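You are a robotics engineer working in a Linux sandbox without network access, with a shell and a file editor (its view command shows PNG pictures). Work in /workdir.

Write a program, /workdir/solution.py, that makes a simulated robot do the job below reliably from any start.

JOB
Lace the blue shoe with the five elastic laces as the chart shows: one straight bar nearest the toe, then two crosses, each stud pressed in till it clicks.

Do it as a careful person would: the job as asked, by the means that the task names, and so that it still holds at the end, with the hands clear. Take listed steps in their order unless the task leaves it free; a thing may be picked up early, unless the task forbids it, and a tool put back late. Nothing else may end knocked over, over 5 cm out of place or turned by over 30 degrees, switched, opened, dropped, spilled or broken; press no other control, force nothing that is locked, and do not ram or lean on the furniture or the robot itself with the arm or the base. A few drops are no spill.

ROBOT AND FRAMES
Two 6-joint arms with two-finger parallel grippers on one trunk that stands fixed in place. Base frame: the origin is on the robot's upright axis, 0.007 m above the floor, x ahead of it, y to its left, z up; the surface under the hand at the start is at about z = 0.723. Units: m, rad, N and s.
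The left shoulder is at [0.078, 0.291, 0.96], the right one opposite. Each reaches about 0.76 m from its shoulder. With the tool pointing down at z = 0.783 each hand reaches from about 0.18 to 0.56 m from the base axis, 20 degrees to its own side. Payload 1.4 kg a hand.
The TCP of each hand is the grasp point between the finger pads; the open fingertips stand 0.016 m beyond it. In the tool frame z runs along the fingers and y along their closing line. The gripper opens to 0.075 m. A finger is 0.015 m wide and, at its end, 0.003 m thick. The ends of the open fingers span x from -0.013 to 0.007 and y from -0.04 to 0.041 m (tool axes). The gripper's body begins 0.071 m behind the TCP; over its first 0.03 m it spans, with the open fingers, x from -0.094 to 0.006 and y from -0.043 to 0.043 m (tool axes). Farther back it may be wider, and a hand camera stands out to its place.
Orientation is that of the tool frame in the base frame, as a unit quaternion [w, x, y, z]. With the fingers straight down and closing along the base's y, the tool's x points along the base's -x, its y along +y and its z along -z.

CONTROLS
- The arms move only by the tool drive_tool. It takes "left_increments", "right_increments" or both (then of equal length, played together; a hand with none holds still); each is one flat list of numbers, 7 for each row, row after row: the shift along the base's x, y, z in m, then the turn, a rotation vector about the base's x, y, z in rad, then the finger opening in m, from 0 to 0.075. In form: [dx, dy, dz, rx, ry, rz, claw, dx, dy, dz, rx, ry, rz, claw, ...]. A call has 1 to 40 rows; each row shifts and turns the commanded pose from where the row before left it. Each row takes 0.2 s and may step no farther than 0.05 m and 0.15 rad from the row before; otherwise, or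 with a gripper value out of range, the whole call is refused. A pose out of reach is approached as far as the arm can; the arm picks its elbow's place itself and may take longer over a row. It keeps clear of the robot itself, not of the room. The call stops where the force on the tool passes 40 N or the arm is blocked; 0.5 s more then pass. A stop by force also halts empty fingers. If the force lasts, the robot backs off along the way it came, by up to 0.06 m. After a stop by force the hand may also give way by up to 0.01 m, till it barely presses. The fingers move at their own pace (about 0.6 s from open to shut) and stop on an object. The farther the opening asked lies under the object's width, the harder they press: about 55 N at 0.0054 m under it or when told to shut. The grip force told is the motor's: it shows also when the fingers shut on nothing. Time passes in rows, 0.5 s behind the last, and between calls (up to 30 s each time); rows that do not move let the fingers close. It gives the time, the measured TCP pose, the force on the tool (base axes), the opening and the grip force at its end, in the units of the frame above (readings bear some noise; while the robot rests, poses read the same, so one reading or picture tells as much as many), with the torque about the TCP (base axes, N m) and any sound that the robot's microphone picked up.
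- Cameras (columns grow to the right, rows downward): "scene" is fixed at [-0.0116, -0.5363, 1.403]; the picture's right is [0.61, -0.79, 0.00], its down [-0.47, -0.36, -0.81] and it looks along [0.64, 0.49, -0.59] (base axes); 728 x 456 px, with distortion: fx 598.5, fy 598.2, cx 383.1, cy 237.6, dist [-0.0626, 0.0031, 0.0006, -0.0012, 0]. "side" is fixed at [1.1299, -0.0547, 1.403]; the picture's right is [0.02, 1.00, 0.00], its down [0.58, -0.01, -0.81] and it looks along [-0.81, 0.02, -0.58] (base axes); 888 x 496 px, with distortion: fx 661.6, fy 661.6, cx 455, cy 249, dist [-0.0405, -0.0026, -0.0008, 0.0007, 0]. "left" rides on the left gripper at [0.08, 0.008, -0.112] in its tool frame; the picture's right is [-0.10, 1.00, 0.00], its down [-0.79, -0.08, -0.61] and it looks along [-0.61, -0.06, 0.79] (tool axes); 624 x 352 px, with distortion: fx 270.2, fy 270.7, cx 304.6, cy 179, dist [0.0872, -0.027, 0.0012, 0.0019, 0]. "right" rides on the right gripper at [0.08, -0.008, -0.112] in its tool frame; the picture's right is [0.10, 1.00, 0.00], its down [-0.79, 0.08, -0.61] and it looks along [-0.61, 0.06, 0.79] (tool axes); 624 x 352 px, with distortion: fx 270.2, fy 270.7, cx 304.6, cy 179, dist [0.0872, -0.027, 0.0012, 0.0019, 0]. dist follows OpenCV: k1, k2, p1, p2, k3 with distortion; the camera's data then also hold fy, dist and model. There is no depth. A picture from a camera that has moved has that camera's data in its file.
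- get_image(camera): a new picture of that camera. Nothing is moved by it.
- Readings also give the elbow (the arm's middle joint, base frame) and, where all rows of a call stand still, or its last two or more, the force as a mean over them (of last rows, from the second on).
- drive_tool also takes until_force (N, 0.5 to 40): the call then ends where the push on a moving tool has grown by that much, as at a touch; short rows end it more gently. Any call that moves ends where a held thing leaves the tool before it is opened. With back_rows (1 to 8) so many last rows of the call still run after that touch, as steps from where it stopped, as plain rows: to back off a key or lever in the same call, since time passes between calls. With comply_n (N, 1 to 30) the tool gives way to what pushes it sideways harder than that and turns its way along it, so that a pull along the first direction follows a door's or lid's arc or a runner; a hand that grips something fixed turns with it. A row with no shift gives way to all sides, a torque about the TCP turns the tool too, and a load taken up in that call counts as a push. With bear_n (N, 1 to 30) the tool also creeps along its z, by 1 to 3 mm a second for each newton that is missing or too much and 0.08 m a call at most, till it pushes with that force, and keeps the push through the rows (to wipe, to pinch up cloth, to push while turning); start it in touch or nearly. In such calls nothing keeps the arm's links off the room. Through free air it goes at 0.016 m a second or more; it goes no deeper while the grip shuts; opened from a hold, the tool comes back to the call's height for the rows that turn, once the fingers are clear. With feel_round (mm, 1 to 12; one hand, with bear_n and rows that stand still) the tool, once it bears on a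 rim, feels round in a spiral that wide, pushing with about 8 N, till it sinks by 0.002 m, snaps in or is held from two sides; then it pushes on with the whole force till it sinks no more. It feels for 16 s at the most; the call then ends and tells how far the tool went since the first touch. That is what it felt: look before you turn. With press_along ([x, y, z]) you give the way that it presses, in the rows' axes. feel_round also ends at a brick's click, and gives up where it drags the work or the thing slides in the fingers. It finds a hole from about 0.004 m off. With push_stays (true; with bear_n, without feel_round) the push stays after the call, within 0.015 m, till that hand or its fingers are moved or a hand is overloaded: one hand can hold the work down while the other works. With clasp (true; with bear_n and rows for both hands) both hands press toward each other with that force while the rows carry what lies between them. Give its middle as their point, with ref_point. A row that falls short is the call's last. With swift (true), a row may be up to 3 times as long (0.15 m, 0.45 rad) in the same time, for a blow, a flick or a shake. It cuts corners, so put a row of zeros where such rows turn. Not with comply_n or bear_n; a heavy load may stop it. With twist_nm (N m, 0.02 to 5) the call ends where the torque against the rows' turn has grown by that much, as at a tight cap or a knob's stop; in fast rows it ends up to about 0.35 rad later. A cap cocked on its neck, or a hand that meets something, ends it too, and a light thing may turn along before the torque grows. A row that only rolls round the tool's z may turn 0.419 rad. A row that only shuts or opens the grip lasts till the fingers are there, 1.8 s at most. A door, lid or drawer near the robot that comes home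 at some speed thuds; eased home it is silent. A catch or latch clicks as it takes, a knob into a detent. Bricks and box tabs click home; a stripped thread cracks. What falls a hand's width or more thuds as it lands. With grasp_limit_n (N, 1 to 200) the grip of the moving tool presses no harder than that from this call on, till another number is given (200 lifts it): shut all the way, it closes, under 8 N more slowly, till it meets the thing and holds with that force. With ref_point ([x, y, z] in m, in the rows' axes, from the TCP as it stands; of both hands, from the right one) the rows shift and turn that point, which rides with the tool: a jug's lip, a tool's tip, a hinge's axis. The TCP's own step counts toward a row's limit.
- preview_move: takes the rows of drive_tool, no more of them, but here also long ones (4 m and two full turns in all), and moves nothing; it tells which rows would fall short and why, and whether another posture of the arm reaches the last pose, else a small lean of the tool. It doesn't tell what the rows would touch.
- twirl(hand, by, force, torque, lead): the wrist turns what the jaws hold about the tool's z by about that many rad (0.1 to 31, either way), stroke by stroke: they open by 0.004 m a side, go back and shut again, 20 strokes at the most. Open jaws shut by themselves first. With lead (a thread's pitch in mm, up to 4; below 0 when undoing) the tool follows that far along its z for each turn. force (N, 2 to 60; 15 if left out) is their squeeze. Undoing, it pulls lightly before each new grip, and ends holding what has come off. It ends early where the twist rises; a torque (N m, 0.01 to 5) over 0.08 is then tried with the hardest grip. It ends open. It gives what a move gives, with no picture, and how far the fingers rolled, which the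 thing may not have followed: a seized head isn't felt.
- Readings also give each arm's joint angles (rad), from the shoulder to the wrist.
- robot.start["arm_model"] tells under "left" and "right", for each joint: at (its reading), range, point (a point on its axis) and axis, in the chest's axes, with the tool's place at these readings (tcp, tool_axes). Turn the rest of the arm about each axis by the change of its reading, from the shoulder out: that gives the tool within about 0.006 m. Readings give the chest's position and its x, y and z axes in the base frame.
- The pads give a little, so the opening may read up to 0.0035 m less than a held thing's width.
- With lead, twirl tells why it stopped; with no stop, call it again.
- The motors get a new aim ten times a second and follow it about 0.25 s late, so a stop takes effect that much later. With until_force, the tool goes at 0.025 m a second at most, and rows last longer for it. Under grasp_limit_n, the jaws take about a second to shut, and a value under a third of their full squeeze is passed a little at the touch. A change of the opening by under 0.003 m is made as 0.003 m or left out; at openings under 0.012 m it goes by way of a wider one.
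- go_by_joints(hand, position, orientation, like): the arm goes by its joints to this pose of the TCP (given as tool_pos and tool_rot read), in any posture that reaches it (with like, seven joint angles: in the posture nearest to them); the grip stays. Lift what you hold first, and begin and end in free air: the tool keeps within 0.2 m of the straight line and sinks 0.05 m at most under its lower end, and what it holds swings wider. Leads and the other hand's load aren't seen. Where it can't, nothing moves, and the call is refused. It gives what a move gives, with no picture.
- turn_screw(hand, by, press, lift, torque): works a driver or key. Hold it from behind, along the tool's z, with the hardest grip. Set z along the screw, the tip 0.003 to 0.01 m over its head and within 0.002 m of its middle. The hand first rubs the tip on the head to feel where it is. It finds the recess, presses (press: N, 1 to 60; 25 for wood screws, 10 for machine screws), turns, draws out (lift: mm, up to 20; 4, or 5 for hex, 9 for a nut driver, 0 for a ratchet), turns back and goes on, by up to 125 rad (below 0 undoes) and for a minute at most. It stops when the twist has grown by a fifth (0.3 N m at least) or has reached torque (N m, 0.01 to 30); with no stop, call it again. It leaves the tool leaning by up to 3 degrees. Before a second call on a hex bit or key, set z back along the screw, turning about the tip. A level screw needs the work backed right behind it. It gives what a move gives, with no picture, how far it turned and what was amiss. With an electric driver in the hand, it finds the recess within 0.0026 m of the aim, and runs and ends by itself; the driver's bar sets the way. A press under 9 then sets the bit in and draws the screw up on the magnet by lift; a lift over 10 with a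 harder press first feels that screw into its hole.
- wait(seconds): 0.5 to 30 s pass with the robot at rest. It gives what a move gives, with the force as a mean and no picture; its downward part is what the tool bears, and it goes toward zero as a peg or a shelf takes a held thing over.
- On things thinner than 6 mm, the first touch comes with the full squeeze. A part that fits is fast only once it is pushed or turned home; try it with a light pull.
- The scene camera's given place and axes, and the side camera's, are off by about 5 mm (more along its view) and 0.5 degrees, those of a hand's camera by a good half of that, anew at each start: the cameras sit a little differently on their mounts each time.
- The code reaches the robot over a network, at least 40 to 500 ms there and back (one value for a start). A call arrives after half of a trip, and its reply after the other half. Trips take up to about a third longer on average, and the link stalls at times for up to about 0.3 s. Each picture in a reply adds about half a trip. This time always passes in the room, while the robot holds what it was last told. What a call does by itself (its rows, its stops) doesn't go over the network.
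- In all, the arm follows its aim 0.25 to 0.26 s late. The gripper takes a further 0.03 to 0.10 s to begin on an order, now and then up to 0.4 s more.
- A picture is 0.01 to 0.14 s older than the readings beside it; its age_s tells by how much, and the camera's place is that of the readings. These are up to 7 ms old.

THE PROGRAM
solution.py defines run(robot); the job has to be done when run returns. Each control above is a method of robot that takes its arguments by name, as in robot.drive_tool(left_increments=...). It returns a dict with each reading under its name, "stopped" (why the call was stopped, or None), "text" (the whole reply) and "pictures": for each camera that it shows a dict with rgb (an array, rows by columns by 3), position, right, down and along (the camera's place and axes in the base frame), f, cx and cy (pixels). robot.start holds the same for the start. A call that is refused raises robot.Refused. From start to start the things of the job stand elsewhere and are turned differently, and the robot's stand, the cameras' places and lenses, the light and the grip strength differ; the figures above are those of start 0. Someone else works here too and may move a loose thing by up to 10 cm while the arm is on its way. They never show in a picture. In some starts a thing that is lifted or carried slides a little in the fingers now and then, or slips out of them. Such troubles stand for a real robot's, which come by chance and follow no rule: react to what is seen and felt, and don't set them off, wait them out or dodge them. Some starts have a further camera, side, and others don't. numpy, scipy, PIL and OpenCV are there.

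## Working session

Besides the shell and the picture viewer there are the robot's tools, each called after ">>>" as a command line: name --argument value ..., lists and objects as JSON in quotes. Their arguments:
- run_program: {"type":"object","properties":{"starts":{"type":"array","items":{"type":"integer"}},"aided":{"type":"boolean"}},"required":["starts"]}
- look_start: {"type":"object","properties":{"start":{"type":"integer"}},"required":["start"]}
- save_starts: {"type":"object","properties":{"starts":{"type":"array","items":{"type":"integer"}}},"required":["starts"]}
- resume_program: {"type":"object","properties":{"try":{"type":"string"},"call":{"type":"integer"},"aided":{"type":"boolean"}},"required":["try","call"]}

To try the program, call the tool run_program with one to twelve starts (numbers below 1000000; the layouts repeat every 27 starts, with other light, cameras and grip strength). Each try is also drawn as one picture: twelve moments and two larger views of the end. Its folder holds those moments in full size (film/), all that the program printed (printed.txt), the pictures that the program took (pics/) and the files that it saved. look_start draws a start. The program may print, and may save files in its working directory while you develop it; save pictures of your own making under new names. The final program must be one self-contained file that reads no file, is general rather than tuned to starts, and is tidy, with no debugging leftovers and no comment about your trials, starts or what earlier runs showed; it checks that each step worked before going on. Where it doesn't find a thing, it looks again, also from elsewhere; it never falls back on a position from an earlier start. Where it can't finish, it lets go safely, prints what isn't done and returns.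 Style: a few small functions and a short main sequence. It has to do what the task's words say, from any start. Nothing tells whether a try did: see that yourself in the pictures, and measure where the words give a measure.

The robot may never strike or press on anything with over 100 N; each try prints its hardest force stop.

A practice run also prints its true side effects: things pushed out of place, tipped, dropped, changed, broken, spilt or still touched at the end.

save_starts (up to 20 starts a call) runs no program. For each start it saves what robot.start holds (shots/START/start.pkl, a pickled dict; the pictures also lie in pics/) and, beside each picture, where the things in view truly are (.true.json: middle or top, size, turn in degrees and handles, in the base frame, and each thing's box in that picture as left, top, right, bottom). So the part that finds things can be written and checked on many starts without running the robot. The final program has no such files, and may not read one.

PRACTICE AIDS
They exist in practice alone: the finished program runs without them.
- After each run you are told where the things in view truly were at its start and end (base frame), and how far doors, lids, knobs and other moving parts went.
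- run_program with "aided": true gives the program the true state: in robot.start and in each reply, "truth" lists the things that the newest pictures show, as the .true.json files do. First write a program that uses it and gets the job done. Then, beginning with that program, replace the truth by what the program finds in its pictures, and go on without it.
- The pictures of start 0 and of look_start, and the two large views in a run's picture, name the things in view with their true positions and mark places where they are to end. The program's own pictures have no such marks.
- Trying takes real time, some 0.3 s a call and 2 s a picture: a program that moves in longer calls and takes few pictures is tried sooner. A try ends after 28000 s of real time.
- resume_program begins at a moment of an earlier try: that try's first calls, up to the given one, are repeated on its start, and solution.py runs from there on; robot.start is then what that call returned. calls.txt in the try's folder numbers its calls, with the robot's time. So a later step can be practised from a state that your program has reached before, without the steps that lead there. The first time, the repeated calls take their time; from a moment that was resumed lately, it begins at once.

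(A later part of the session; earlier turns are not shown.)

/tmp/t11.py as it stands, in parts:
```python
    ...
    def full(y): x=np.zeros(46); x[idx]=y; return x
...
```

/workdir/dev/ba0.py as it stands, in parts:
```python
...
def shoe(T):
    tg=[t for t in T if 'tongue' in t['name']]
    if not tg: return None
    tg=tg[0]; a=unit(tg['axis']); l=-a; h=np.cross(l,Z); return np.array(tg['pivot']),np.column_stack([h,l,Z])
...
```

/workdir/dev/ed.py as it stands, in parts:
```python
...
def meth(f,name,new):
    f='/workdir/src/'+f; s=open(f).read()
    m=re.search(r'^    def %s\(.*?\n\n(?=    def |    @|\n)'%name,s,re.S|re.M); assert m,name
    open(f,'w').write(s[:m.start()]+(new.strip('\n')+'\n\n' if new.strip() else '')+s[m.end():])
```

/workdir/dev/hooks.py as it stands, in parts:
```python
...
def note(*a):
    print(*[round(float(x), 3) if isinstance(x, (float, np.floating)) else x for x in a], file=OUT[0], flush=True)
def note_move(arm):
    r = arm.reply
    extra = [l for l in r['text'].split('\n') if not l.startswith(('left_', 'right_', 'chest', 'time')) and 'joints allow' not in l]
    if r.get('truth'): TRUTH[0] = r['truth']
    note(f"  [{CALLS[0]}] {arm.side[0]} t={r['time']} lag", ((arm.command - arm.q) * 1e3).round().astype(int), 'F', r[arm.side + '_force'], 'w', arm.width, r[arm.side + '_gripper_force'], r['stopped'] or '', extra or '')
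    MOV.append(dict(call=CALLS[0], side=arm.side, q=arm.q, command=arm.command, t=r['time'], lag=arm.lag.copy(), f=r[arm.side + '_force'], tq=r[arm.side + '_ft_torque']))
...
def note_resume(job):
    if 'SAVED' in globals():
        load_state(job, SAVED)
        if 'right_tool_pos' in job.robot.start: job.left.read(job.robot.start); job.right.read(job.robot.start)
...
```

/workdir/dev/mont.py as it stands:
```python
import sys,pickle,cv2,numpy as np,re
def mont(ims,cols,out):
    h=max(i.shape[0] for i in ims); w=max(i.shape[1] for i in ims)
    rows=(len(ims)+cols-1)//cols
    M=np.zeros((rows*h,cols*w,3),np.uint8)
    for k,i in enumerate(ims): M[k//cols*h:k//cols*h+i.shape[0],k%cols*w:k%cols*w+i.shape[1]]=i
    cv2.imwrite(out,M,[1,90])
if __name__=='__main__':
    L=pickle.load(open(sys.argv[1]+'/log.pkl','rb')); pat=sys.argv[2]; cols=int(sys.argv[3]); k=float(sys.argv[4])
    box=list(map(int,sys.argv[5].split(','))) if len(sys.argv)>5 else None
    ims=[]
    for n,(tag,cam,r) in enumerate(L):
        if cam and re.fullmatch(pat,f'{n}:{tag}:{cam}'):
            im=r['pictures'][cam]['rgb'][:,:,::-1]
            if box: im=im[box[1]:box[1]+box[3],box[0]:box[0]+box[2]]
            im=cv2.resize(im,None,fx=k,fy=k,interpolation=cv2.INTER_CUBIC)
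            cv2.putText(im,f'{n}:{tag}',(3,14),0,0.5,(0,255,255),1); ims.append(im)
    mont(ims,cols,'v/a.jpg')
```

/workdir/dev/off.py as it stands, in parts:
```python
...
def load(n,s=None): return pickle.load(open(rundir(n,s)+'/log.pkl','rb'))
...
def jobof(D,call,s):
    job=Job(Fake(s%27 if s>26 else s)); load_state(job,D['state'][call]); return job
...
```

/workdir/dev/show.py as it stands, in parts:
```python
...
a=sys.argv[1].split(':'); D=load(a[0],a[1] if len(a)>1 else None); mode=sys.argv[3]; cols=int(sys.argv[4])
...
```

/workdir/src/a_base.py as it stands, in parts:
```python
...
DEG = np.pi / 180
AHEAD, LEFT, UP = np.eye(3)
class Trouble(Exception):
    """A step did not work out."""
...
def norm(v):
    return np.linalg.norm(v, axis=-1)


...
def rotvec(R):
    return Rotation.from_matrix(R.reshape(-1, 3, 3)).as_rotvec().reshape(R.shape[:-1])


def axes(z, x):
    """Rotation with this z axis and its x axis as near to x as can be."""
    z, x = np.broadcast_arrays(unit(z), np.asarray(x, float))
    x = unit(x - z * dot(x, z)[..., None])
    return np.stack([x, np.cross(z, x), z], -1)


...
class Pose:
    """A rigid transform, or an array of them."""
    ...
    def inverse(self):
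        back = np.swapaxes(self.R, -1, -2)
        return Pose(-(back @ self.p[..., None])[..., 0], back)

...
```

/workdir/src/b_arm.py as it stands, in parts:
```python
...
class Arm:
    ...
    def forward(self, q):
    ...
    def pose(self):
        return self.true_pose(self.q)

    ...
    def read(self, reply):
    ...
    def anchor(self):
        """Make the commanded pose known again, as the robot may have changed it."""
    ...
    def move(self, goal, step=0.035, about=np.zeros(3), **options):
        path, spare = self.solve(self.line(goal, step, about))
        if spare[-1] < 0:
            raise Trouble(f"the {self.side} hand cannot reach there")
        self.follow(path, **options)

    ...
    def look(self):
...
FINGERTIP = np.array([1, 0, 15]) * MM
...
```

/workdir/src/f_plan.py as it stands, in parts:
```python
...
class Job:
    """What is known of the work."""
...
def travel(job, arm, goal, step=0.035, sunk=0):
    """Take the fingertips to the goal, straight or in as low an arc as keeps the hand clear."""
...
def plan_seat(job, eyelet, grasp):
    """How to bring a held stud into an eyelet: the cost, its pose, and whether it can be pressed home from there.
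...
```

```bash
cd /workdir && cat src/h_skills.py src/i_main.py; cat dev/hooks.py dev/st.py dev/mk.sh dev/b.sh dev/o.sh
```

```text
# ---------------------------------------------------------------- taking studs

def check_held(arm, view=None):
    """Make sure that the stud is between the fingers, and measure how it sits there."""
    if not arm.holding:
        raise Trouble(f"the {arm.side} hand holds no stud")
    view = (view or arm.look()).at(arm.mount)
    across = np.cross(LEFT, SIGHT)
    tries = Pose(arm.held.p * [1, 0, 1] + np.arange(-6, 6, 0.2)[:, None] * MM * across,
                 axes(arm.held.z * [1, 0, 1], arm.held.x))
    scores = stud_score(tries, [Patch(view, arm.held.p, 0.022)],
                        lambda points: (abs(points[..., 1]) < 4.2 * MM) * (np.arange(54) < 48))
    seen = tries[scores.argmax()]
    note_draw(view, seen)
    note("held", seen.p * 1e3, seen.z, scores.max(), "moved", (seen.p - arm.held.p) @ across * 1e3)
    note_held(arm, seen)
    arm.held = seen


def close_on(job, arm, stud, grasp, sunk=0):
    """Bring the fingers round a stud, correct the aim by looking on the way, and grip it."""
    arm.claw = OPENING
    back = way_back(job, arm, stud @ grasp.inverse(), sunk)
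    note("grasp", grasp.p * 1e3, grasp.z, grasp.x)
    travel(job, arm, stud @ grasp.inverse() + 0.035 * back, sunk=sunk)
    for far in (0.011, 0, 0, 0):
        arm.settle(stud @ grasp.inverse() + far * back, 0.9 * MM + far / 4, 2)
        stud = refind(arm.look(), stud)
        if norm((arm.pose.inverse() @ stud).p - grasp.p) < 1.3 * MM:
            break
    arm.held = arm.pose.inverse() @ stud
    arm.grip()
    check_held(arm)


def lift(job, arm):
    """Draw a lace straight up till it hangs free, and bring it nearer."""
    arm.move(arm.pose + 0.015 * UP, 0.006)
    arm.move(arm.pose + 0.06 * UP, 0.012)
    travel(job, arm, arm.pose + (0.05 * UP + 0.4 * (0.38 - arm.pose.p[0]) * AHEAD))


def take_from_holder(job, costs):
    """Lift the handiest lace out of the holder by one of its studs."""
    check_holder(job, job.left)
    studs = job.holder @ HOLDER_STUDS[job.stock]
    tools = studs[:, None] @ GRASPS.inverse()
    lean = 3 * norm(tools.z - unit(0.7 * job.holder.x - UP)) ** 2
    cost = np.array([[strain(job, arm, tools[k], OPENING, MM) + extra + norm(studs.p[k] - arm.base)
                      for k in range(len(job.stock))] for arm, extra in ((job.left, 0), (job.right, 2 + costs / 3))])
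    side, k, grasp = np.unravel_index(best_of(cost + lean, "at the holder"), cost.shape)
    arm = (job.left, job.right)[side]
    park(job, job.other(arm))
    close_on(job, arm, studs[k], GRASPS[grasp], MM)
    del job.stock[k]
    job.astray = studs.p[k]
    lift(job, arm)


def hold_out(job, giver, dangling, tool):
    """Hold the lace so that its free stud dangles in this pose, clear of the other hand at `tool`."""
    bends = np.vstack([circle(bend, 24) for bend in (0.1, 0.6, 1.1, 1.5)])
    places = dangling.p - 0.01 * np.cross(UP, bends) + UP * (LACE_LENGTH - 0.004 * norm(bends)[:, None] ** 2)
    tools = Pose(places, turn(bends) @ axes(dangling.z * [1, 1, 0], -UP)) @ giver.held.inverse()
    cost = strain(job, giver, tools, 0.03, other=tool) + 0.5 * (1 + tools.z @ tool.z) + 0.5 * abs(bends @ dangling.z)
    travel(job, giver, tools[best_of(cost, "to hold the lace out")])


def find_dangling(job, arm, dangling, tool):
    """The pose of the dangling stud, from two views on either side of the hand's way to it."""
    arm.claw, views = 0.05, []
    for side in (-1, 1):
        steps = side * np.linspace(0, 0.05, 6)[:, None] * unit(np.cross(UP, tool.R @ SIGHT))
        tools = tool + (steps - 0.05 * tool.z)
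        travel(job, arm, tools[best_of(strain(job, arm, tools, arm.claw) - 25 * norm(steps), "to look")])
        views.append(arm.look())
    near, clear = spot(views, dangling.p + grid(*[np.arange(-0.036, 0.036, 0.0015)] * 3))
    if clear < 0.25:
        raise Trouble("the dangling stud cannot be made out")
    studs = [fit_stud([view], Pose(near, dangling.R), 2 * MM, [0.07, 0.04, 0.03])[0] for view in views]
    places = np.array([stud.p for stud in studs])
    note_draw(views[0], studs[0])
    note_draw(views[1], studs[1])
    note("dangling", (places - dangling.p).ravel() * 1e3, studs[0].z, studs[1].z)
    return Pose(meeting(places, unit(places - [view.pose.p for view in views])), axes(studs[0].z + studs[1].z, UP))


def hand_over(job, giver, costs):
    """Hold a lace out by one stud, and let the other hand take the stud that dangles."""
    taker = job.other(giver)
    dangling = Pose([0.45, 0.2 * taker.sign, job.holder.p[2] + 0.155], axes([0.1, taker.sign, -0.1], UP))
    tools = dangling @ GRASPS.inverse()
    tool = tools[best_of(costs + strain(job, taker, tools, OPENING, other=Pose()), "to take the lace over")]
    hold_out(job, giver, dangling, tool)
    check_held(giver)
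    stud = find_dangling(job, taker, dangling, tool)
    note("dangling", (stud.p - dangling.p) * 1e3)
    note_truth(stud.p, 0.08)
    tools = stud @ GRASPS.inverse()
    cost = costs + strain(job, taker, tools, OPENING) + 0.2 * norm(rotvec(tools.R @ tool.R.T)) ** 2
    close_on(job, taker, stud, GRASPS[best_of(cost, "to take the lace over")])
    giver.release(0.03)
    park(job, giver)


def take_loose(job, arm, stud, costs):
    sunk = max(-job.ground(stud(STUD_POINTS)).min(), -2 * MM)
    cost = costs + strain(job, arm, stud @ GRASPS.inverse(), OPENING, sunk)
    close_on(job, arm, stud, GRASPS[best_of(cost, "to pick up the stud")], sunk)


def take_from_shoe(job, partner, costs):
    """Pick up the stud that hangs from the one seated in the eyelet `partner`."""
    arm, anchor = job.right, EYELETS.p[partner]
    likely = job.shoe(anchor * [1, -1.6, 1] - [0.02, 0, 0.008])
    stud = find_loose(job, arm, likely, resting_places(job, job.shoe(anchor), 0.072))
    take_loose(job, arm, stud, costs)
    ways = 0.01 * sphere(200)
    arm.move(arm.pose + ways[np.argmax(job.clearance(stud.p + ways) + 0.5 * ways @ UP)], 0.005)


def take_dropped(job, costs):
    arm, place = find_dropped(job)
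    stud = find_loose(job, arm, place, resting_places(job, place, 0.03))
    take_loose(job, arm, stud, costs if arm is job.right else GRASP_COSTS / 3)
    lift(job, arm)


# ---------------------------------------------------------------- pressing studs in

def pressing(arm, tools, forces):
    """Joint commands that make the held stud's tip push with these forces in these tool poses."""
    q = arm.solve(tools)[0]
    loads = np.c_[forces, np.cross(tools.R @ arm.held(PEG_TIP), forces)]
    return q + loads @ arm.jacobian(q[0] + arm.offset) / STIFFNESS


def press_in(arm, stud):
    """Press the held stud home from this pose, harder and rocking it if need be, till it clicks."""
    lag, arm.clicked = arm.lag.copy(), False
    arm.move(stud @ arm.held.inverse())
    arm.lag = lag
    stages = np.array([(0, 3), (0, 30), (0, 38), (0.15, 36), (-0.15, 36), (0.33, 36), (-0.33, 36)])
    for before, stage in zip(stages, stages[1:]):
        leans, forces = np.linspace(before, stage, 12).T[..., None]
        tools = Pose(stud(PEG_TIP), turn(leans * arm.pose.y) @ stud.R) @ Pose(-PEG_TIP) @ arm.held.inverse()
        arm.drive(pressing(arm, tools, forces * stud.z))
        note("pressed", stud.inverse()((arm.pose @ arm.held)(PEG_TIP)) * 1e3 - PEG_TIP * 1e3)
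        if arm.clicked:
            break
    arm.drive(np.linspace(arm.command, arm.q, 6)[1:])


def bring_over(job, eyelet, partner):
    """Carry the held stud to just over its eyelet; gives the pose that it will have in there."""
    arm = job.right
    studs, _ = seats(job, eyelet, partner)
    stud = studs[best_of(seating_costs(job, eyelet, partner, arm.held[None]), "at the eyelet")]
    tool = stud @ arm.held.inverse()
    if partner not in job.seated and norm(tool.p - arm.pose.p) > 0.03:
        across = unit(job.shoe.R @ (EYELETS.p[partner] * LEFT))
        travel(job, arm, tool + (0.11 * UP + 0.05 * across))
        arm.move(tool + (0.04 * UP + 0.05 * across), 0.015)
    travel(job, arm, tool + -0.014 * stud.z, 0.008, 2 * MM)
    view = arm.look()
    check_held(arm, view)
    found = find_eyelets(view, job.shoe, set(range(10)) - set(job.seated), 10)
    shoe = realign(view, job.shoe, EYELETS.p, found, [2 * MM, 2 * MM, 2 * MM, 0.005])
    note("eyelets", sorted(found), (shoe.p - job.shoe.p) * 1e3)
    stud = studs[best_of(seating_costs(job, eyelet, partner, arm.held[None]) + norm(studs.x - stud.x), "at the eyelet")]
    return shoe @ job.shoe.inverse() @ stud


def let_go(job, arm):
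    arm.release(max(arm.claw, 15 * MM))
    arm.move(arm.pose + 0.025 * way_back(job, arm, arm.pose), 0.006)


def check_seated(job):
    """Make sure that each eyelet that has clicked shows a stud."""
    job.right.claw = 0.075
    view = peek(job, job.right, job.shoe(INSTEP), job.shoe.R @ [0.6, 0, -1], 0.06)
    pixels = view.project((job.shoe @ EYELETS)(circle(3 * MM, 12) - UP * HEAD_HALF))
    filled = sample(orange(blur(view.rgb, 0.8)).astype(float), pixels).mean(1)
    note("filled", filled)
    empty = [e for e in job.seated if filled[e] < 0.3]
    if empty:
        job.seated, job.astray = [e for e in job.seated if e not in empty], job.shoe(INSTEP)
        raise Trouble("a stud has come out again")


def seat(job, eyelet, partner):
    """Press the stud that the right hand holds into an eyelet; if it will not go in, give it up for a new grip."""
    arm = job.right
    for _ in range(2):
        if seating_costs(job, eyelet, partner, arm.held[None]).min() > 5:
            break
        stud = bring_over(job, eyelet, partner)
        arm.settle(stud @ arm.held.inverse() + -0.008 * stud.z, 1.5 * MM)
        with suppress(Trouble):
            press_in(arm, stud + -0.004 * stud.z)
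        note_truth(arm.pose(arm.held.p), 0.012)
        if arm.clicked:
            job.seated, job.astray = job.seated + [eyelet], None
            let_go(job, arm)
            return check_seated(job)
        arm.move(arm.pose + -0.014 * stud.z, 0.006)
    note("REGRIP")
    if partner in job.seated:
        let_go(job, arm)
    else:
        lift(job, arm)
        hand_over(job, arm, GRASP_COSTS)


# ---------------------------------------------------------------- the job

LACING = [(0, 5), (2, 6), (7, 1), (4, 8), (9, 3)]


def advance(job, eyelet):
    """Take the next step that brings a stud into this eyelet."""
    partner = PARTNERS[eyelet]
    if job.right.holding:
        return seat(job, eyelet, partner)
    costs = np.minimum(seating_costs(job, eyelet, partner, GRASPS).min(1) + GRASP_COSTS, 4)
    if job.left.holding:
        hand_over(job, job.left, costs)
    elif partner in job.seated:
        take_from_shoe(job, partner, costs)
    elif job.astray is not None:
        take_dropped(job, costs)
    else:
        take_from_holder(job, costs)


def recover(job):
    """After a trouble, note where a lace has been lost and take the empty hands out of the way."""
    for arm in (job.left, job.right):
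        arm.read(job.robot.wait(seconds=0.5))
        if not arm.holding:
            if arm.held is not None and job.astray is not None:
                job.astray = arm.pose(FINGERTIP)
            with suppress(Trouble):
                let_go(job, arm)
            with suppress(Trouble):
                park(job, arm)


def lace(job):
    for _ in range(70):
        eyelet = next((e for e in PARTNERS if e not in job.seated), None)
        if eyelet is None:
            return
        note_state(job)
        try:
            advance(job, eyelet)
        except Trouble as trouble:
            print(f"Trying again: {trouble}.")
            note_trouble(job)
            recover(job)
    raise Trouble("too many steps went wrong")


def run(robot):
    job = Job(robot)
    note_resume(job)
    if job.shoe is None:
        find_work(job)
        survey_holder(job)
        park(job, job.left)
        survey_shoe(job)
    lace(job)
    park(job, job.right)




# ================================================================ development hooks
import pickle, sys, time, contextlib, traceback
np.set_printoptions(precision=2, suppress=True, linewidth=220)
LOG = []; MOV = []; STATE = {}; OUT = [sys.stdout]; CALLS = [0]; TRUTH = [None]
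def note(*a):
    print(*[round(float(x), 3) if isinstance(x, (float, np.floating)) else x for x in a], file=OUT[0], flush=True)
def note_move(arm):
    r = arm.reply
    extra = [l for l in r['text'].split('\n') if not l.startswith(('left_', 'right_', 'chest', 'time')) and 'joints allow' not in l]
    if r.get('truth'): TRUTH[0] = r['truth']
    note(f"  [{CALLS[0]}] {arm.side[0]} t={r['time']} lag", ((arm.command - arm.q) * 1e3).round().astype(int), 'F', r[arm.side + '_force'], 'w', arm.width, r[arm.side + '_gripper_force'], r['stopped'] or '', extra or '')
    MOV.append(dict(call=CALLS[0], side=arm.side, q=arm.q, command=arm.command, t=r['time'], lag=arm.lag.copy(), f=r[arm.side + '_force'], tq=r[arm.side + '_ft_torque']))
def note_view(arm, view):
    LOG[-1].update(tag=sys._getframe(2).f_code.co_name + '<' + sys._getframe(3).f_code.co_name, q=arm.q, tool=(arm.pose.p, arm.pose.R), mount=(arm.mount.p, arm.mount.R), width=arm.width)
    view.index = len(LOG) - 1
def note_draw(view, stud):
    if hasattr(view, 'index') and LOG: LOG[view.index].setdefault('draw', []).append((view.pose.p, view.pose.R, stud.p, stud.R))
def note_state(job):
    STATE[CALLS[0]] = dump_state(job); note('==== STATE', CALLS[0], 'seated', job.seated)
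def enc(v):
    if isinstance(v, Pose): return ('Pose', v.p, v.R)
    if isinstance(v, Arm): return ('Arm', {k: enc(x) for k, x in vars(v).items() if k in ('offset', 'stand', 'hand', 'lag', 'mount', 'claw', 'command', 'held', 'q', 'glimpses')})
    return copy.deepcopy(v)
def dump_state(job): return {k: enc(v) for k, v in vars(job).items() if k != 'robot'}
def load_state(job, st):
    for k, v in st.items():
        if isinstance(v, tuple) and len(v) and isinstance(v[0], str) and v[0] == 'Arm': load_state(getattr(job, k), v[1])
        else: setattr(job, k, Pose(v[1], v[2]) if isinstance(v, tuple) and len(v) and isinstance(v[0], str) and v[0] == 'Pose' else v)
def note_truth(near, radius=0.03):
    for t in TRUTH[0] or []:
        if 'stud' in t['name'] and norm(np.subtract(t['centre'], near)) < radius: note('   TRUE', t['centre'], 'yaw', t['yaw'], 'tilt', t['tilt'])
class Spy:
    def __init__(s, robot): s._r = robot; s.start = robot.start; s.Refused = robot.Refused; TRUTH[0] = robot.start.get('truth')
    def __getattr__(s, name):
        def call(**kw):
            CALLS[0] += 1; r = getattr(s._r, name)(**kw)
            if r.get('truth'): TRUTH[0] = r['truth']
            if name == 'get_image':
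                p = dict(r['pictures'][kw['camera']]); p['rgb'] = cv2.imencode('.png', p['rgb'], [cv2.IMWRITE_PNG_COMPRESSION, 1])[1]
                LOG.append(dict(call=CALLS[0], cam=kw['camera'], pic=p, truth=r.get('truth'), tag=''))
            return r
        return call
_run = run
def run(robot):
    OUT[0] = open('out.txt', 'w')
    try: _run(Spy(robot))
    except Exception: note(traceback.format_exc()); print(traceback.format_exc()[-150:])
    finally: pickle.dump(dict(log=LOG, mov=MOV, state=STATE), open('log.pkl', 'wb'))
def note_resume(job):
    if 'SAVED' in globals():
        load_state(job, SAVED)
        if 'right_tool_pos' in job.robot.start: job.left.read(job.robot.start); job.right.read(job.robot.start)
def true_stud(near):
    S = [t for t in TRUTH[0] or [] if 'stud' in t['name'] and norm(np.subtract(t['centre'], near)) < 0.02]
    return min(S, key=lambda t: norm(np.subtract(t['centre'], near))) if S else None
def note_stud(stud, frame=None):
    t = true_stud(stud.p)
    if t: note('   ERR true-believed', (t['centre'] - stud(3 * MM * UP)) @ (frame or stud).R * 1e3, 'tilt', t['tilt'], 'vs', round(np.arccos(-stud.z[2]) / DEG))
def note_held(arm, held): note_stud(arm.pose @ held, arm.pose)
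TROUBLES = [0]
def note_trouble(job):
    TROUBLES[0] += 1
    note('!!!! TROUBLE', sys.exc_info()[1], '<'.join(f.name for f in traceback.extract_tb(sys.exc_info()[2])[::-1]))
    if TROUBLES[0] > globals().get('MAX_TROUBLES', 5): raise RuntimeError('enough')
# usage: st.py run[:start] call  -> prints python defining SAVED
import sys,pickle,glob,base64
a=sys.argv[1].split(':'); d=glob.glob(f'/workdir/runs/{int(a[0]):03d}_*'+(f'start{a[1]}' if len(a)>1 else ''))[0]
st=pickle.load(open(d+'/log.pkl','rb'))['state'][int(sys.argv[2])]
print("import base64,pickle\nSAVED=pickle.loads(base64.b64decode(%r))"%base64.b64encode(pickle.dumps(st)))
#!/bin/bash
cd /workdir; cat src/*.py "$@" dev/hooks.py > solution.py; python -c "import ast;ast.parse(open('solution.py').read())"
#!/bin/bash
# brief: b.sh run:start [regex] [width]
r=$(printf %03d ${1%%:*}); s=''; [[ $1 == *:* ]] && s=start${1##*:}
grep -E "${2:-^====|^!!!!|^loose|best to pick|REGRIP|^holder|stopped|thud|Error}" /workdir/runs/${r}_*$s/out.txt | cut -c1-${3:-150}
#!/bin/bash
# o.sh run[:start] [tail]
r=$(printf %03d ${1%%:*}); s=''; [[ $1 == *:* ]] && s=start${1##*:}
grep -vE "^    [^ ]|^  File|^Traceback|^     |^  \[.*  $|^STATE|^survey|^settle|^   best (for the|to look).* 0\.[0-9]+$" /workdir/runs/${r}_*$s/out.txt | cut -c1-${3:-190} | tail -${2:-60}
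```

```bash
cd /workdir && cat runs/029_start3/calls.txt | tail -5 | cut -c1-600; cat dev/ed.py dev/off.py; cat /tmp/t2.py; grep -n "==== STATE" runs/028_start3/out.txt
```

```text
73 198.6 s drive_tool
74 198.8 s get_image
75 200.0 s drive_tool
76 205.6 s drive_tool
77 212.7 s drive_tool
import re
def sub(f,a,b):
    f='/workdir/src/'+f; s=open(f).read(); assert s.count(a)==1,(f,a,s.count(a)); open(f,'w').write(s.replace(a,b))
def func(f,name,new):
    f='/workdir/src/'+f; s=open(f).read()
    if not s.endswith('\n\n\n'): s=s.rstrip('\n')+'\n\n\n'
    m=re.search(r'^def %s\(.*?\n\n\n'%name,s,re.S|re.M); assert m,name
    open(f,'w').write(s[:m.start()]+(new.strip('\n')+'\n\n\n' if new.strip() else '')+s[m.end():])
def meth(f,name,new):
    f='/workdir/src/'+f; s=open(f).read()
    m=re.search(r'^    def %s\(.*?\n\n(?=    def |    @|\n)'%name,s,re.S|re.M); assert m,name
    open(f,'w').write(s[:m.start()]+(new.strip('\n')+'\n\n' if new.strip() else '')+s[m.end():])
import sys,json,glob,re
sys.path.insert(0,'/workdir/dev')
def run(r): pass
for _f in sorted(glob.glob('/workdir/src/*.py')): exec(compile(open(_f).read(),_f,'exec'))
exec(open('/workdir/dev/hooks.py').read())
from mont import mont
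def start(s): return pickle.load(open(f'/workdir/shots/{s}/start.pkl','rb'))
class Fake:
    def __init__(s,n): s.start=start(n)
def rundir(n,s=None): return glob.glob(f'/workdir/runs/{int(n):03d}_*'+(f'start{s}' if s is not None else ''))[0]
def load(n,s=None): return pickle.load(open(rundir(n,s)+'/log.pkl','rb'))
ARMS={k:Arm(Fake(0),k) for k in('left','right')}
def viewof(e):
    p=dict(e['pic']); p['rgb']=cv2.imdecode(p['rgb'],1); v=View(p)
    if 'q' in e: v.q=e['q']; v.tool=Pose(*e['tool']) if 'tool' in e else Pose(*e.get('lean',()))@ARMS[e['cam']].forward(e['q']+e['offset'])@Pose(e.get('shift',np.zeros(3))); v.pose=v.tool@Pose(*e['mount']); v.width=e['width']
    return v
def drawstud(view,studs,reach=0.022,k=6,edges=False,at=None):
    at=studs[0].p if at is None else at
    half=int(reach/view.pixel_size(at)); c=view.project(at).round()-half; k=300/(2*half+1) if k is None or k==6 else k
    im=cv2.resize(cv2.getRectSubPix(view.rgb,(2*half+1,)*2,tuple(c+half)),None,fx=k,fy=k,interpolation=cv2.INTER_CUBIC).clip(0,255).astype(np.uint8)[:,:,::-1].copy()
    if edges:
        P=Patch(view,at,(half-0.5)*view.pixel_size(at)); m=cv2.resize(P.to_edge,im.shape[:2])<P.size*0.22; im[m]=(255,255,255)
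    for s,col in zip(studs,[(0,255,0),(255,0,255),(255,255,0)]):
        pts,w=stud_outline(s,view.pose.p)
        for p,ww in zip((view.project(pts)-c+0.5)*k-0.5,w):
            if ww>0.1: cv2.circle(im,tuple((p*8).astype(int)),10,col,-1,cv2.LINE_AA,3)
    return im
def jobof(D,call,s):
    job=Job(Fake(s%27 if s>26 else s)); load_state(job,D['state'][call]); return job
def gname(g): 
    th=np.arctan2(-g.z[0],g.z[2]); R=turn(LEFT*th)@g.R; return 'phi %d th %d'%(round(np.arctan2(R[1,0],R[0,0])/DEG),round(th/DEG))
exec(open('/workdir/dev/off.py').read())
OUT[0]=open('/dev/null','w'); best_of=lambda c,w: np.argmin(c)
toe={5:((-9,34,10),(-0.57,-0.49,-0.66),(0.42,-0.86,0.28)),6:((28,35.6,22.7),(-0.56,-0.6,-0.57),(0.26,-0.79,0.56)),7:((33,35.6,24),(-0.56,-0.6,-0.57),(0.0,-0.79,0.6)),8:((60,33,33),(-0.5,-0.7,-0.5),(0.1,-0.7,0.7)),9:((64,33,33),(-0.5,-0.7,-0.5),(0.0,-0.7,0.7))}
heel={5:((-21,30,7.1),(0.9,0.44,0.05),(0.42,-0.89,0.2)),6:((17,32,18.5),(0.95,0.25,0.15),(0.2,-0.94,0.28)),7:((33,34,22),(0.97,-0.1,0.2),(-0.15,-0.94,0.28)),8:((59.6,31,34.3),(0.97,-0.14,0.2),(-0.19,-0.95,0.25)),9:((65,31,34.3),(0.96,-0.2,0.2),(-0.25,-0.95,0.25))}
for s in (2,3,6):
    D=load(28,s); job=jobof(D,min(D['state']),s); job.stock=[]; print('start',s,job.shoe.p,job.shoe.x,job.shoe.inverse()(job.right.base))
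    for mir in (0,5):
      L=[((a+mir)%10,(b+mir)%10) for a,b in [(0,5),(2,6),(1,7),(4,8),(3,9)]]
      for n,(a,b) in enumerate(L):
        job.seated=[e for p in L[:n] for e in p]; t=time.time()
        g=choose_grasp(job,a,np.where(abs(GRASPS.z[:,2])>0.9,0,9.)); out=['%.2f'%plan_seat(job,a,g)[0]]
        job.seated+=[a]
        for P in (heel,toe):
            p,z,x=P[b%5+5]; m=np.array([1,1 if b>4 else -1,1]); st=job.shoe@Pose(np.array(p)*m*MM,axes(z*m,x*m))
            sunk = max(-job.ground(st(STUD_POINTS)).min(), -2 * MM); sn=strain(job, job.right, st @ GRASPS.inverse(), OPENING, sunk); g=choose_grasp(job,b,sn); c,sd,home=plan_seat(job,b,g)
            out.append('%-15s %s lean %2d pick %.2f seat %.2f'%(gname(g),'home' if home else 'STAND',np.arccos(min(1,sd.z@(job.shoe@EYELETS[b]).z))/DEG+.1,strain(job, job.right, (st @ g.inverse())[None], OPENING, sunk)[0],c))
        print('  ',a,b,' | '.join(out),round(time.time()-t))
104:==== STATE 43 seated []
130:==== STATE 57 seated []
172:==== STATE 77 seated []
196:==== STATE 90 seated [0]
242:==== STATE 113 seated [0]
269:==== STATE 127 seated [0, 5]
310:==== STATE 154 seated [0, 5]
344:==== STATE 173 seated [0, 5]
380:==== STATE 190 seated [0, 5]
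410:==== STATE 206 seated [0, 5, 2]
456:==== STATE 229 seated [0, 5, 2]
477:==== STATE 240 seated [0, 5, 2, 6]
503:==== STATE 254 seated [0, 5, 2, 6]
544:==== STATE 274 seated [0, 5, 2, 6]
569:==== STATE 288 seated [0, 5, 2, 6, 7]
605:==== STATE 305 seated [0, 5, 2, 6, 7]
626:==== STATE 316 seated [0, 5, 2, 6, 7, 1]
650:==== STATE 329 seated [0, 5, 2, 6, 7, 1]
699:==== STATE 353 seated [0, 5, 2, 6, 7, 1]
729:==== STATE 369 seated [0, 5, 2, 6, 7, 1, 4]
765:==== STATE 386 seated [0, 5, 2, 6, 7, 1, 4]
788:==== STATE 398 seated [0, 5, 2, 6, 7, 1, 4, 8]
808:==== STATE 414 seated [0, 5, 2, 6, 7, 1, 4, 8]
908:==== STATE 469 seated [0, 5, 2, 6, 7, 1, 4, 8]
1008:==== STATE 524 seated [0, 5, 2, 6, 7, 1, 4, 8]
1108:==== STATE 579 seated [0, 5, 2, 6, 7, 1, 4, 8]
```

```bash
cd /workdir && cat > /tmp/t3.py <<'E'
exec(open('/workdir/dev/off.py').read())
D=load(28,3); job=jobof(D,77,3); arm=job.right; arm.width=0.01
class R:
    def drive_tool(s,**k):
        r=np.reshape(k['right_increments'],(-1,7)); np.set_printoptions(precision=4); print(r[:4], norm(r[:,:3]).max(), norm(r[:,3:6]).max(), len(r)); raise SystemExit
arm.robot=R()
_, stud, _ = plan_seat(job, 0, arm.held)
tool = stud @ arm.held.inverse()
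print(arm.q,arm.command,arm.low,arm.high)
travel(job, arm, tool + (0.09 * UP + 0.055 * job.shoe.y))
E
python /tmp/t3.py; head -20 runs/029_start3/out.txt
```

```text
[ 0.72  1.    1.59 -1.22  0.78  0.08] [ 0.72  0.97  1.57 -1.24  0.79  0.08] [-2.58 -1.54  0.03 -1.54  0.03 -2.06] [3.02 2.06 3.05 1.54 3.11 2.06]
   best for the right hand to get there 0.015
[[ 0.0047 -0.0126 -0.0151 -0.0277  0.0226 -0.0283  0.    ]
 [-0.0005 -0.0051  0.0004 -0.0063 -0.0061 -0.0151  0.    ]
 [-0.0008 -0.0085 -0.     -0.0132 -0.0072 -0.0248  0.    ]
 [-0.0015 -0.0121 -0.0079 -0.0442  0.0197 -0.0334  0.    ]] 0.03131782800024119 0.10887792688207344 32
   best for the right hand to get there 0.001
Traceback (most recent call last):
  File "solution.py", line 1427, in run
    try: _run(Spy(robot))
         ~~~~^^^^^^^^^^^^
  File "solution.py", line 1369, in run
    travel(job, arm, tool + (0.09 * UP + 0.055 * across))
    ~~~~~~^^^^^^^^^^^^^^^^^^^^^^^^^^^^^^^^^^^^^^^^^^^^^^^
  File "solution.py", line 865, in travel
    arm.follow(paths[best_of(np.array(costs) / 3, f"for the {arm.side} hand to get there")])
    ~~~~~~~~~~^^^^^^^^^^^^^^^^^^^^^^^^^^^^^^^^^^^^^^^^^^^^^^^^^^^^^^^^^^^^^^^^^^^^^^^^^^^^^^
  File "solution.py", line 276, in follow
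    self.drive(commands[1:] + easing, **options)
    ~~~~~~~~~~^^^^^^^^^^^^^^^^^^^^^^^^^^^^^^^^^^
  File "solution.py", line 247, in drive
    self.read(self.robot.drive_tool(**options))
              ~~~~~~~~~~~~~~~~~~~~~^^^^^^^^^^^
  File "solution.py", line 1417, in call
    CALLS[0] += 1; r = getattr(s._r, name)(**kw)
                       ~~~~~~~~~~~~~~~~~~~^^^^^^
```

```bash
cd /workdir && python - <<'E'
s=open('dev/hooks.py').read()
s=s.replace("""            CALLS[0] += 1; r = getattr(s._r, name)(**kw)
""","""            try: r = getattr(s._r, name)(**kw)
            except s.Refused as e: note('REFUSED', name, e, str(kw)[:900]); raise
            CALLS[0] += 1
""")
open('dev/hooks.py','w').write(s)
E
python dev/st.py 28:3 77 > /tmp/st.py; dev/mk.sh /tmp/st.py /tmp/x.py; cat runs/028_start3/calls.txt | sed -n 70,80p; grep -c . runs/028_start3/calls.txt; grep -n "\[7[5-9]\]" runs/028_start3/out.txt | cut -c1-100
```

```text
70 195.4 s drive_tool
71 197.1 s drive_tool
72 197.3 s get_image
73 198.6 s drive_tool
74 198.8 s get_image
75 200.0 s drive_tool
76 205.8 s drive_tool
77 212.9 s drive_tool
78 215.7 s drive_tool
79 219.6 s drive_tool
80 219.8 s get_image
622
168:  [75] l t=200.0 lag [-11 -23   7  17 -23 -11] F [6.8, -0.2, 0.8] w 0.03 0.0  
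171:  [77] l t=205.8 lag [ -1  29   4 -27   4  11] F [5.5, 1.2, 2.4] w 0.03 0.0  
175:  [78] r t=212.9 lag [ -6  20 -27  15  15  -6] F [-5.7, 2.0, -2.8] w 0.01 56.1  
176:  [79] r t=215.7 lag [ 11  15  21 -23  11  14] F [0.7, -0.9, 3.2] w 0.01 55.9  
```

```bash
cd /workdir && python - <<'E'
exec(open('dev/ed.py').read())
meth('b_arm.py','drive','''
    def increments(self, path):
        poses = self.forward(np.array(path))
        return np.c_[np.diff(poses.p, axis=0), rotvec(poses.R[1:] @ poses.inverse().R[:-1])]

    def drive(self, commands, **options):
        """Send joint commands, one a row, as the tool increments that they amount to."""
        path = [self.command]
        for q in np.clip(commands, self.low + 0.02, self.high - 0.02):
            eighths = self.increments(np.linspace(path[-1], q, 9))
            parts = int(8 * (norm(eighths.reshape(8, 2, 3)) / (0.045, 0.135)).max()) + 1
            path += list(np.linspace(path[-1], q, parts + 1)[1:])
        rows = np.c_[self.increments(path), np.full(len(path) - 1, self.claw)]
        for first in range(0, len(rows), 40):
            options[self.side + "_increments"] = rows[first:first + 40].ravel().tolist()
            reply = self.robot.drive_tool(**options)
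            self.command = path[min(first + 40, len(rows))]
            self.read(reply)
            note_move(self)
            if reply["stopped"] or "out of reach" in reply["text"]:
                self.command = self.q
                self.anchor()
                raise Trouble(f"the {self.side} arm was stopped")
''')
E
dev/mk.sh /tmp/st.py /tmp/x.py
```

```text
(no output)
```

>>> resume_program --try "028_start3" --call 76 --aided true

```text
start 3: the program ran to its end; ended at 565 s after 131 calls; force stops 0; side effects: elastic b is still touched; picture: runs/030_start3/film.png
truly, at the start (base frame, m): orange elastic lace middle [0.633, 0.019, 0.745]; lace stud middle [0.603, 0.025, 0.745], turned -100.0 degrees; lace stud middle [0.664, 0.014, 0.745], turned 80.0 degrees; orange elastic lace middle [0.626, -0.022, 0.745]; lace stud middle [0.595, -0.017, 0.745], turned -100.0 degrees; lace stud middle [0.656, -0.028, 0.745], turned 80.0 degrees; orange elastic lace middle [0.618, -0.063, 0.745]; lace stud middle [0.588, -0.058, 0.745], turned -100.0 degrees; lace stud middle [0.649, -0.069, 0.745], turned 80.0 degrees; orange elastic lace middle [0.611, -0.105, 0.745]; lace stud middle [0.58, -0.099, 0.745], turned -100.0 degrees; lace stud middle [0.641, -0.11, 0.745], turned 80.0 degrees; orange elastic lace middle [0.603, -0.146, 0.745]; lace stud middle [0.573, -0.141, 0.745], turned -100.0 degrees; lace stud middle [0.634, -0.152, 0.745], turned 80.0 degrees; blue shoe tongue middle [0.456, -0.383, 0.829], turned to -6.5 degrees (shut -43.0, open 0.0)
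truly, at the end (base frame, m): orange elastic lace middle [0.633, 0.019, 0.745]; lace stud middle [0.603, 0.025, 0.745], turned -100.0 degrees; lace stud middle [0.664, 0.014, 0.745], turned 80.0 degrees; orange elastic lace middle [0.454, -0.365, 0.884]; lace stud middle [0.454, -0.365, 0.855], turned 161.0 degrees; lace stud middle [0.45, -0.375, 0.901], turned -31.0 degrees; orange elastic lace middle [0.618, -0.063, 0.745]; lace stud middle [0.588, -0.058, 0.745], turned -100.0 degrees; lace stud middle [0.649, -0.069, 0.745], turned 80.0 degrees; orange elastic lace middle [0.611, -0.105, 0.745]; lace stud middle [0.58, -0.099, 0.745], turned -100.0 degrees; lace stud middle [0.641, -0.11, 0.745], turned 80.0 degrees; orange elastic lace middle [0.603, -0.146, 0.745]; lace stud middle [0.573, -0.14, 0.745], turned -100.0 degrees; lace stud middle [0.634, -0.152, 0.745], turned 80.0 degrees; blue shoe tongue middle [0.454, -0.383, 0.829], turned to -7.0 degrees (shut -43.0, open 0.0)
truly, parts that move: blue shoe tongue turns from -43 (shut) to 0 (open) degrees: -6.5 at the start, -7.1 to -6.5 on the way, -7 at the end
```

```bash
cd /workdir && dev/b.sh 30 "^LAY" 260 | sed 's/array//g; s/  */ /g'; ls runs/030_start3/pics | head; python dev/show.py 30 . half 3 2>&1 | tail -3
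```

```text
LAY 0 0 0 cord [-0.1 0.97 0.2 ] (-173.0, 104) [(([ 5.62, 46.25, 4.77]), -177.0, 102)] [(([-17.11, 29.5 , 9.77]), -41.0, 96)]
LAY 0 0 0.025 cord [-0.1 0.97 0.2 ] (-153.0, 103) [(([-16.48, 44.05, 5.77]), -152.0, 102)] [(([-13.45, 31.41, 10.77]), -158.0, 60)]
LAY 0 45 0 cord [0.57 0.69 0.45] (159.0, 102) [(([16.5 , 43.72, 10.77]), 156.0, 101)] [(([-3.96, 34.71, 11.77]), -44.0, 105)]
LAY 0 45 0.025 cord [0.57 0.69 0.45] (162.0, 104) [(([-8. , 42.99, 10.77]), 162.0, 103)] [(([-14.43, 31.17, 10.77]), -158.0, 60)]
LAY 0 70 0.015 cord [0.81 0.33 0.48] (129.0, 104) [(([ 5.3 , 38.98, 12.77]), 129.0, 104)] [(([-3.73, 33.73, 11.77]), 161.0, 44)]
LAY 2 0 0 cord [-0.22 0.97 0.1 ] (-159.0, 102) [(([37.39, 46.66, 23.77]), -160.0, 102)] [(([23.93, 34.18, 21.77]), -66.0, 102)]
LAY 2 0 0.025 cord [-0.22 0.97 0.1 ] (-152.0, 102) [(([11.92, 45.7 , 22.77]), -152.0, 102)] [(([ 9.53, 25.6 , 20.77]), -23.0, 105)]
LAY 2 45 0 cord [0.43 0.78 0.46] (169.0, 102) [(([45.64, 46.58, 28.77]), 170.0, 102)] [(([26.84, 34.88, 22.77]), -55.0, 106)]
LAY 2 45 0.025 cord [0.43 0.78 0.46] (169.0, 103) [(([21.37, 44.88, 27.77]), 169.0, 102)] [(([ 9.53, 25.6 , 19.77]), -26.0, 105)]
LAY 2 70 0.015 cord [0.7 0.45 0.56] (141.0, 104) [(([34.43, 41.84, 29.77]), 141.0, 104)] [(([14.67, 29.91, 19.77]), -49.0, 104)]
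LAY 1 0 0 cord [0.24 0.9 0.35] (-175.0, 104) [(([28.17, 46.51, 18.77]), -175.0, 103)] [(([11.79, 33.34, 17.77]), -61.0, 102)]
LAY 1 0 0.025 cord [0.24 0.9 0.35] (-172.0, 102) [(([ 2.46, 46.53, 17.77]), -171.0, 102)] [(([-1.4 , 24.01, 15.77]), -69.0, 99)]
LAY 1 45 0 cord [0.8 0.39 0.46] (140.0, 102) [(([34.67, 40.87, 20.77]), 140.0, 102)] [(([18.83, 33.99, 19.77]), 160.0, 37)]
LAY 1 45 0.025 cord [0.8 0.39 0.46] (134.0, 101) [(([11.13, 40.38, 20.77]), 134.0, 102)] [(([ 7.16, 31.2 , 16.77]), 170.0, 48)]
LAY 1 70 0.015 cord [ 0.92 -0.02 0.4 ] (103.0, 102) [(([22.26, 36.87, 18.77]), 103.0, 102)] [(([17.86, 33.76, 19.77]), 116.0, 81)]
LAY 4 0 0 cord [-0.18 0.77 0.61] (-163.0, 102) [(([70.1 , 43.18, 42.77]), -163.0, 102)] [(([65.11, 29.64, 39.77]), -139.0, 78)]
LAY 4 0 0.025 cord [-0.18 0.77 0.61] (-157.0, 102) [(([44.39, 43.19, 38.77]), -156.0, 101)] [(([42.75, 24.29, 37.77]), -41.0, 104)]
LAY 4 45 0 cord [0.53 0.5 0.69] (159.0, 103) [(([78.35, 43.09, 42.77]), 159.0, 102)] [(([66.32, 28.9 , 39.77]), -122.0, 88)]
LAY 4 45 0.025 cord [0.53 0.5 0.69] (160.0, 103) [(([51.9 , 41.9 , 40.77]), 159.0, 103)] [(([55.39, 27.32, 40.77]), 103.0, 87)]
LAY 4 70 0.015 cord [0.81 0.2 0.55] (106.0, 101) [(([64.5 , 40.81, 40.77]), 107.0, 102)] [(([66.32, 28.9 , 39.77]), 147.0, 46)]
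LAY 3 0 0 cord [0.24 0.83 0.5 ] (157.0, 101) [(([56.3 , 45.01, 35.77]), 157.0, 101)] [(([52.05, 32.69, 32.77]), 144.0, 51)]
LAY 3 0 0.025 cord [0.24 0.83 0.5 ] (160.0, 103) [(([31.32, 46.24, 35.77]), 161.0, 103)] [(([29.17, 25.16, 30.77]), 179.0, 57)]
LAY 3 45 0 cord [0.81 0.32 0.49] (114.0, 103) [(([64.27, 41.78, 36.77]), 114.0, 103)] [(([56.17, 32.64, 34.77]), 148.0, 45)]
LAY 3 45 0.025 cord [0.81 0.32 0.49] (110.0, 102) [(([40.27, 43.23, 38.77]), 110.0, 102)] [(([46.21, 31.29, 33.77]), 94.0, 90)]
LAY 3 70 0.015 cord [ 0.93 -0.07 0.35] (81.0, 102) [(([50.65, 38.52, 35.77]), 81.0, 103)] [(([52.05, 32.69, 34.77]), 150.0, 47)]
100_right.json
100_right.png
117_scene.json
117_scene.png
147_scene.json
147_scene.png
176_scene.json
176_scene.png
205_scene.json
205_scene.png
6
```

```bash
cd /workdir && cat dev/show.py | head -40; python - <<'E'
import cv2,numpy as np
ims=[cv2.imread(f'/workdir/runs/030_start3/pics/{n}_scene.png') for n in (117,147,176,205)]
print(ims[0].shape)
cv2.imwrite('/workdir/v/a.jpg',np.vstack([np.hstack([cv2.resize(i,None,fx=.7,fy=.7) for i in ims[:2]])]))
E
```

```text
# usage: show.py run[:start] idxpattern mode(full|crop|edge|zoom) cols
exec(open('/workdir/dev/off.py').read())
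a=sys.argv[1].split(':'); D=load(a[0],a[1] if len(a)>1 else None); mode=sys.argv[3]; cols=int(sys.argv[4])
def want(n,e):
    p=sys.argv[2]
    if re.fullmatch(r'[\d,-]+',p):
        for part in p.split(','):
            lo,_,hi=part.partition('-')
            if int(lo)<=e['call']<=int(hi or lo): return True
        return False
    return re.search(p,e['tag']+':'+e['cam'])
ims=[]
for n,e in enumerate(D['log']):
    if not want(n,e): continue
    v=viewof(e); out=[]
    if mode in('full','zoom','half'):
        k=2 if mode=='zoom' else 1
        im=cv2.resize(v.rgb,None,fx=k,fy=k,interpolation=cv2.INTER_CUBIC).clip(0,255).astype(np.uint8)[:,:,::-1].copy()
        for p,R,sp,sR in e.get('draw',[]):
            pts,w=stud_outline(Pose(sp,sR),p)
            for px in v.at(Pose(p,R)).project(pts.reshape(-1,3))[w.ravel()>0.1]: cv2.circle(im,tuple(((px+0.5)*k).astype(int)),0,(0,255,0),-1)
        if mode=='zoom': im=im[100:500,400:840].copy()
        if mode=='half': im=cv2.resize(im,None,fx=0.6,fy=0.6,interpolation=cv2.INTER_AREA)
        out=[im]
    else:
        for p,R,sp,sR in e.get('draw',[]):
            if sp.ndim==1: out.append(drawstud(v.at(Pose(p,R)),[Pose(sp,sR)],edges=mode=='edge'))
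    for im in out: cv2.putText(im,f"{e['call']}:{e['tag'][:26]}",(3,14),0,0.45,(0,255,255),1); ims.append(im)
mont(ims,cols,sys.argv[5] if len(sys.argv)>5 else 'v/a.jpg'); print(len(ims))
(456, 728, 3)
```

View /workdir/v/a.jpg

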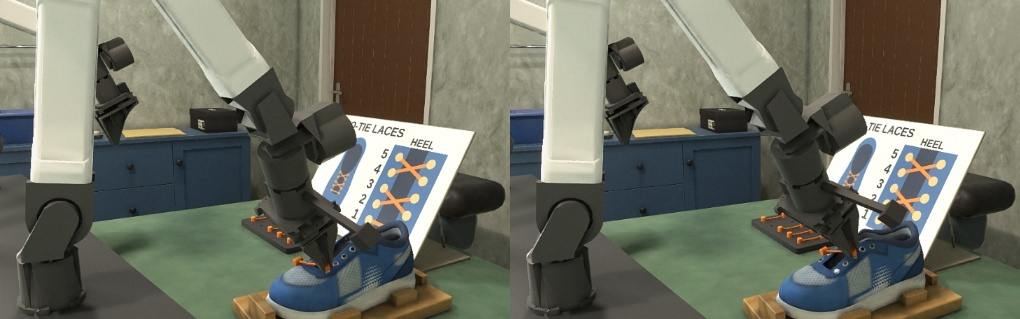

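```bash
cd /workdir && cat > /tmp/x.py <<'E'
def run(robot):
    job = Job(robot); note_resume(job); arm = job.right
    def loose():
        S = [t for t in TRUTH[0] if 'stud' in t['name'] and 0.025 < norm(np.subtract(t['centre'], arm.pose(arm.held.p))) < 0.075]
        return [((job.shoe.inverse()(np.array(t['centre'])) * 1e3).round().tolist(), (t['yaw'] + 72) % 360, t['tilt']) for t in S]
    first = True
    for e in (0, 2, 1, 4, 3):
        _, stud, _ = plan_seat(job, e, arm.held)
        across = job.shoe.y
        for az, back in [(50, 0), (50, 0.015), (75, 0), (75, 0.015), (100, 0.01)]:
            R = axes(-UP + 0.2 * job.shoe.x, np.cos(az * DEG) * across + np.sin(az * DEG) * job.shoe.x)
            S = Pose(stud.p - 0.014 * stud.z, R)
            tool = S @ arm.held.inverse()
            try:
                travel(job, arm, tool + (0.08 * UP + 0.055 * across - back * job.shoe.x))
                if first: arm.look(); first = False
                arm.move(tool + (0.03 * UP + 0.055 * across - back * job.shoe.x), 0.012)
                b = loose()
                arm.move(tool, 0.008, FINGERTIP)
                c = loose()
                arm.move(stud @ arm.held.inverse() + -0.012 * stud.z, 0.008, FINGERTIP)
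                arm.move(stud @ arm.held.inverse() + -0.006 * stud.z, 0.008)
                note('LAY', e, az, back, b, c, loose())
                arm.move(arm.pose + (0.05 * UP + 0.03 * across), 0.02)
            except Trouble as t: note('LAY', e, az, back, t)
E
dev/mk.sh /tmp/st.py /tmp/x.py
```

```text
(no output)
```

>>> resume_program --try "028_start3" --call 76 --aided true

```text
start 3: the program ran to its end; ended at 697 s after 151 calls; force stops 0; side effects: elastic b is still touched; picture: runs/031_start3/film.png
truly, at the start (base frame, m): orange elastic lace middle [0.633, 0.019, 0.745]; lace stud middle [0.603, 0.025, 0.745], turned -100.0 degrees; lace stud middle [0.664, 0.014, 0.745], turned 80.0 degrees; orange elastic lace middle [0.626, -0.022, 0.745]; lace stud middle [0.595, -0.017, 0.745], turned -100.0 degrees; lace stud middle [0.656, -0.028, 0.745], turned 80.0 degrees; orange elastic lace middle [0.618, -0.063, 0.745]; lace stud middle [0.588, -0.058, 0.745], turned -100.0 degrees; lace stud middle [0.649, -0.069, 0.745], turned 80.0 degrees; orange elastic lace middle [0.611, -0.105, 0.745]; lace stud middle [0.58, -0.099, 0.745], turned -100.0 degrees; lace stud middle [0.641, -0.11, 0.745], turned 80.0 degrees; orange elastic lace middle [0.603, -0.146, 0.745]; lace stud middle [0.573, -0.141, 0.745], turned -100.0 degrees; lace stud middle [0.634, -0.152, 0.745], turned 80.0 degrees; blue shoe tongue middle [0.456, -0.383, 0.829], turned to -6.5 degrees (shut -43.0, open 0.0)
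truly, at the end (base frame, m): orange elastic lace middle [0.633, 0.019, 0.745]; lace stud middle [0.603, 0.025, 0.745], turned -100.0 degrees; lace stud middle [0.664, 0.014, 0.745], turned 80.0 degrees; orange elastic lace middle [0.454, -0.369, 0.885]; lace stud middle [0.452, -0.374, 0.856], turned 150.0 degrees; lace stud middle [0.452, -0.378, 0.902], turned -26.0 degrees; orange elastic lace middle [0.618, -0.063, 0.745]; lace stud middle [0.588, -0.058, 0.745], turned -100.0 degrees; lace stud middle [0.649, -0.069, 0.745], turned 80.0 degrees; orange elastic lace middle [0.611, -0.105, 0.745]; lace stud middle [0.58, -0.099, 0.745], turned -100.0 degrees; lace stud middle [0.641, -0.11, 0.745], turned 80.0 degrees; orange elastic lace middle [0.603, -0.146, 0.745]; lace stud middle [0.573, -0.14, 0.745], turned -100.0 degrees; lace stud middle [0.634, -0.152, 0.745], turned 80.0 degrees; blue shoe tongue middle [0.454, -0.383, 0.829], turned to -7.0 degrees (shut -43.0, open 0.0)
truly, parts that move: blue shoe tongue turns from -43 (shut) to 0 (open) degrees: -6.5 at the start, -7.1 to -6.5 on the way, -7 at the end
```

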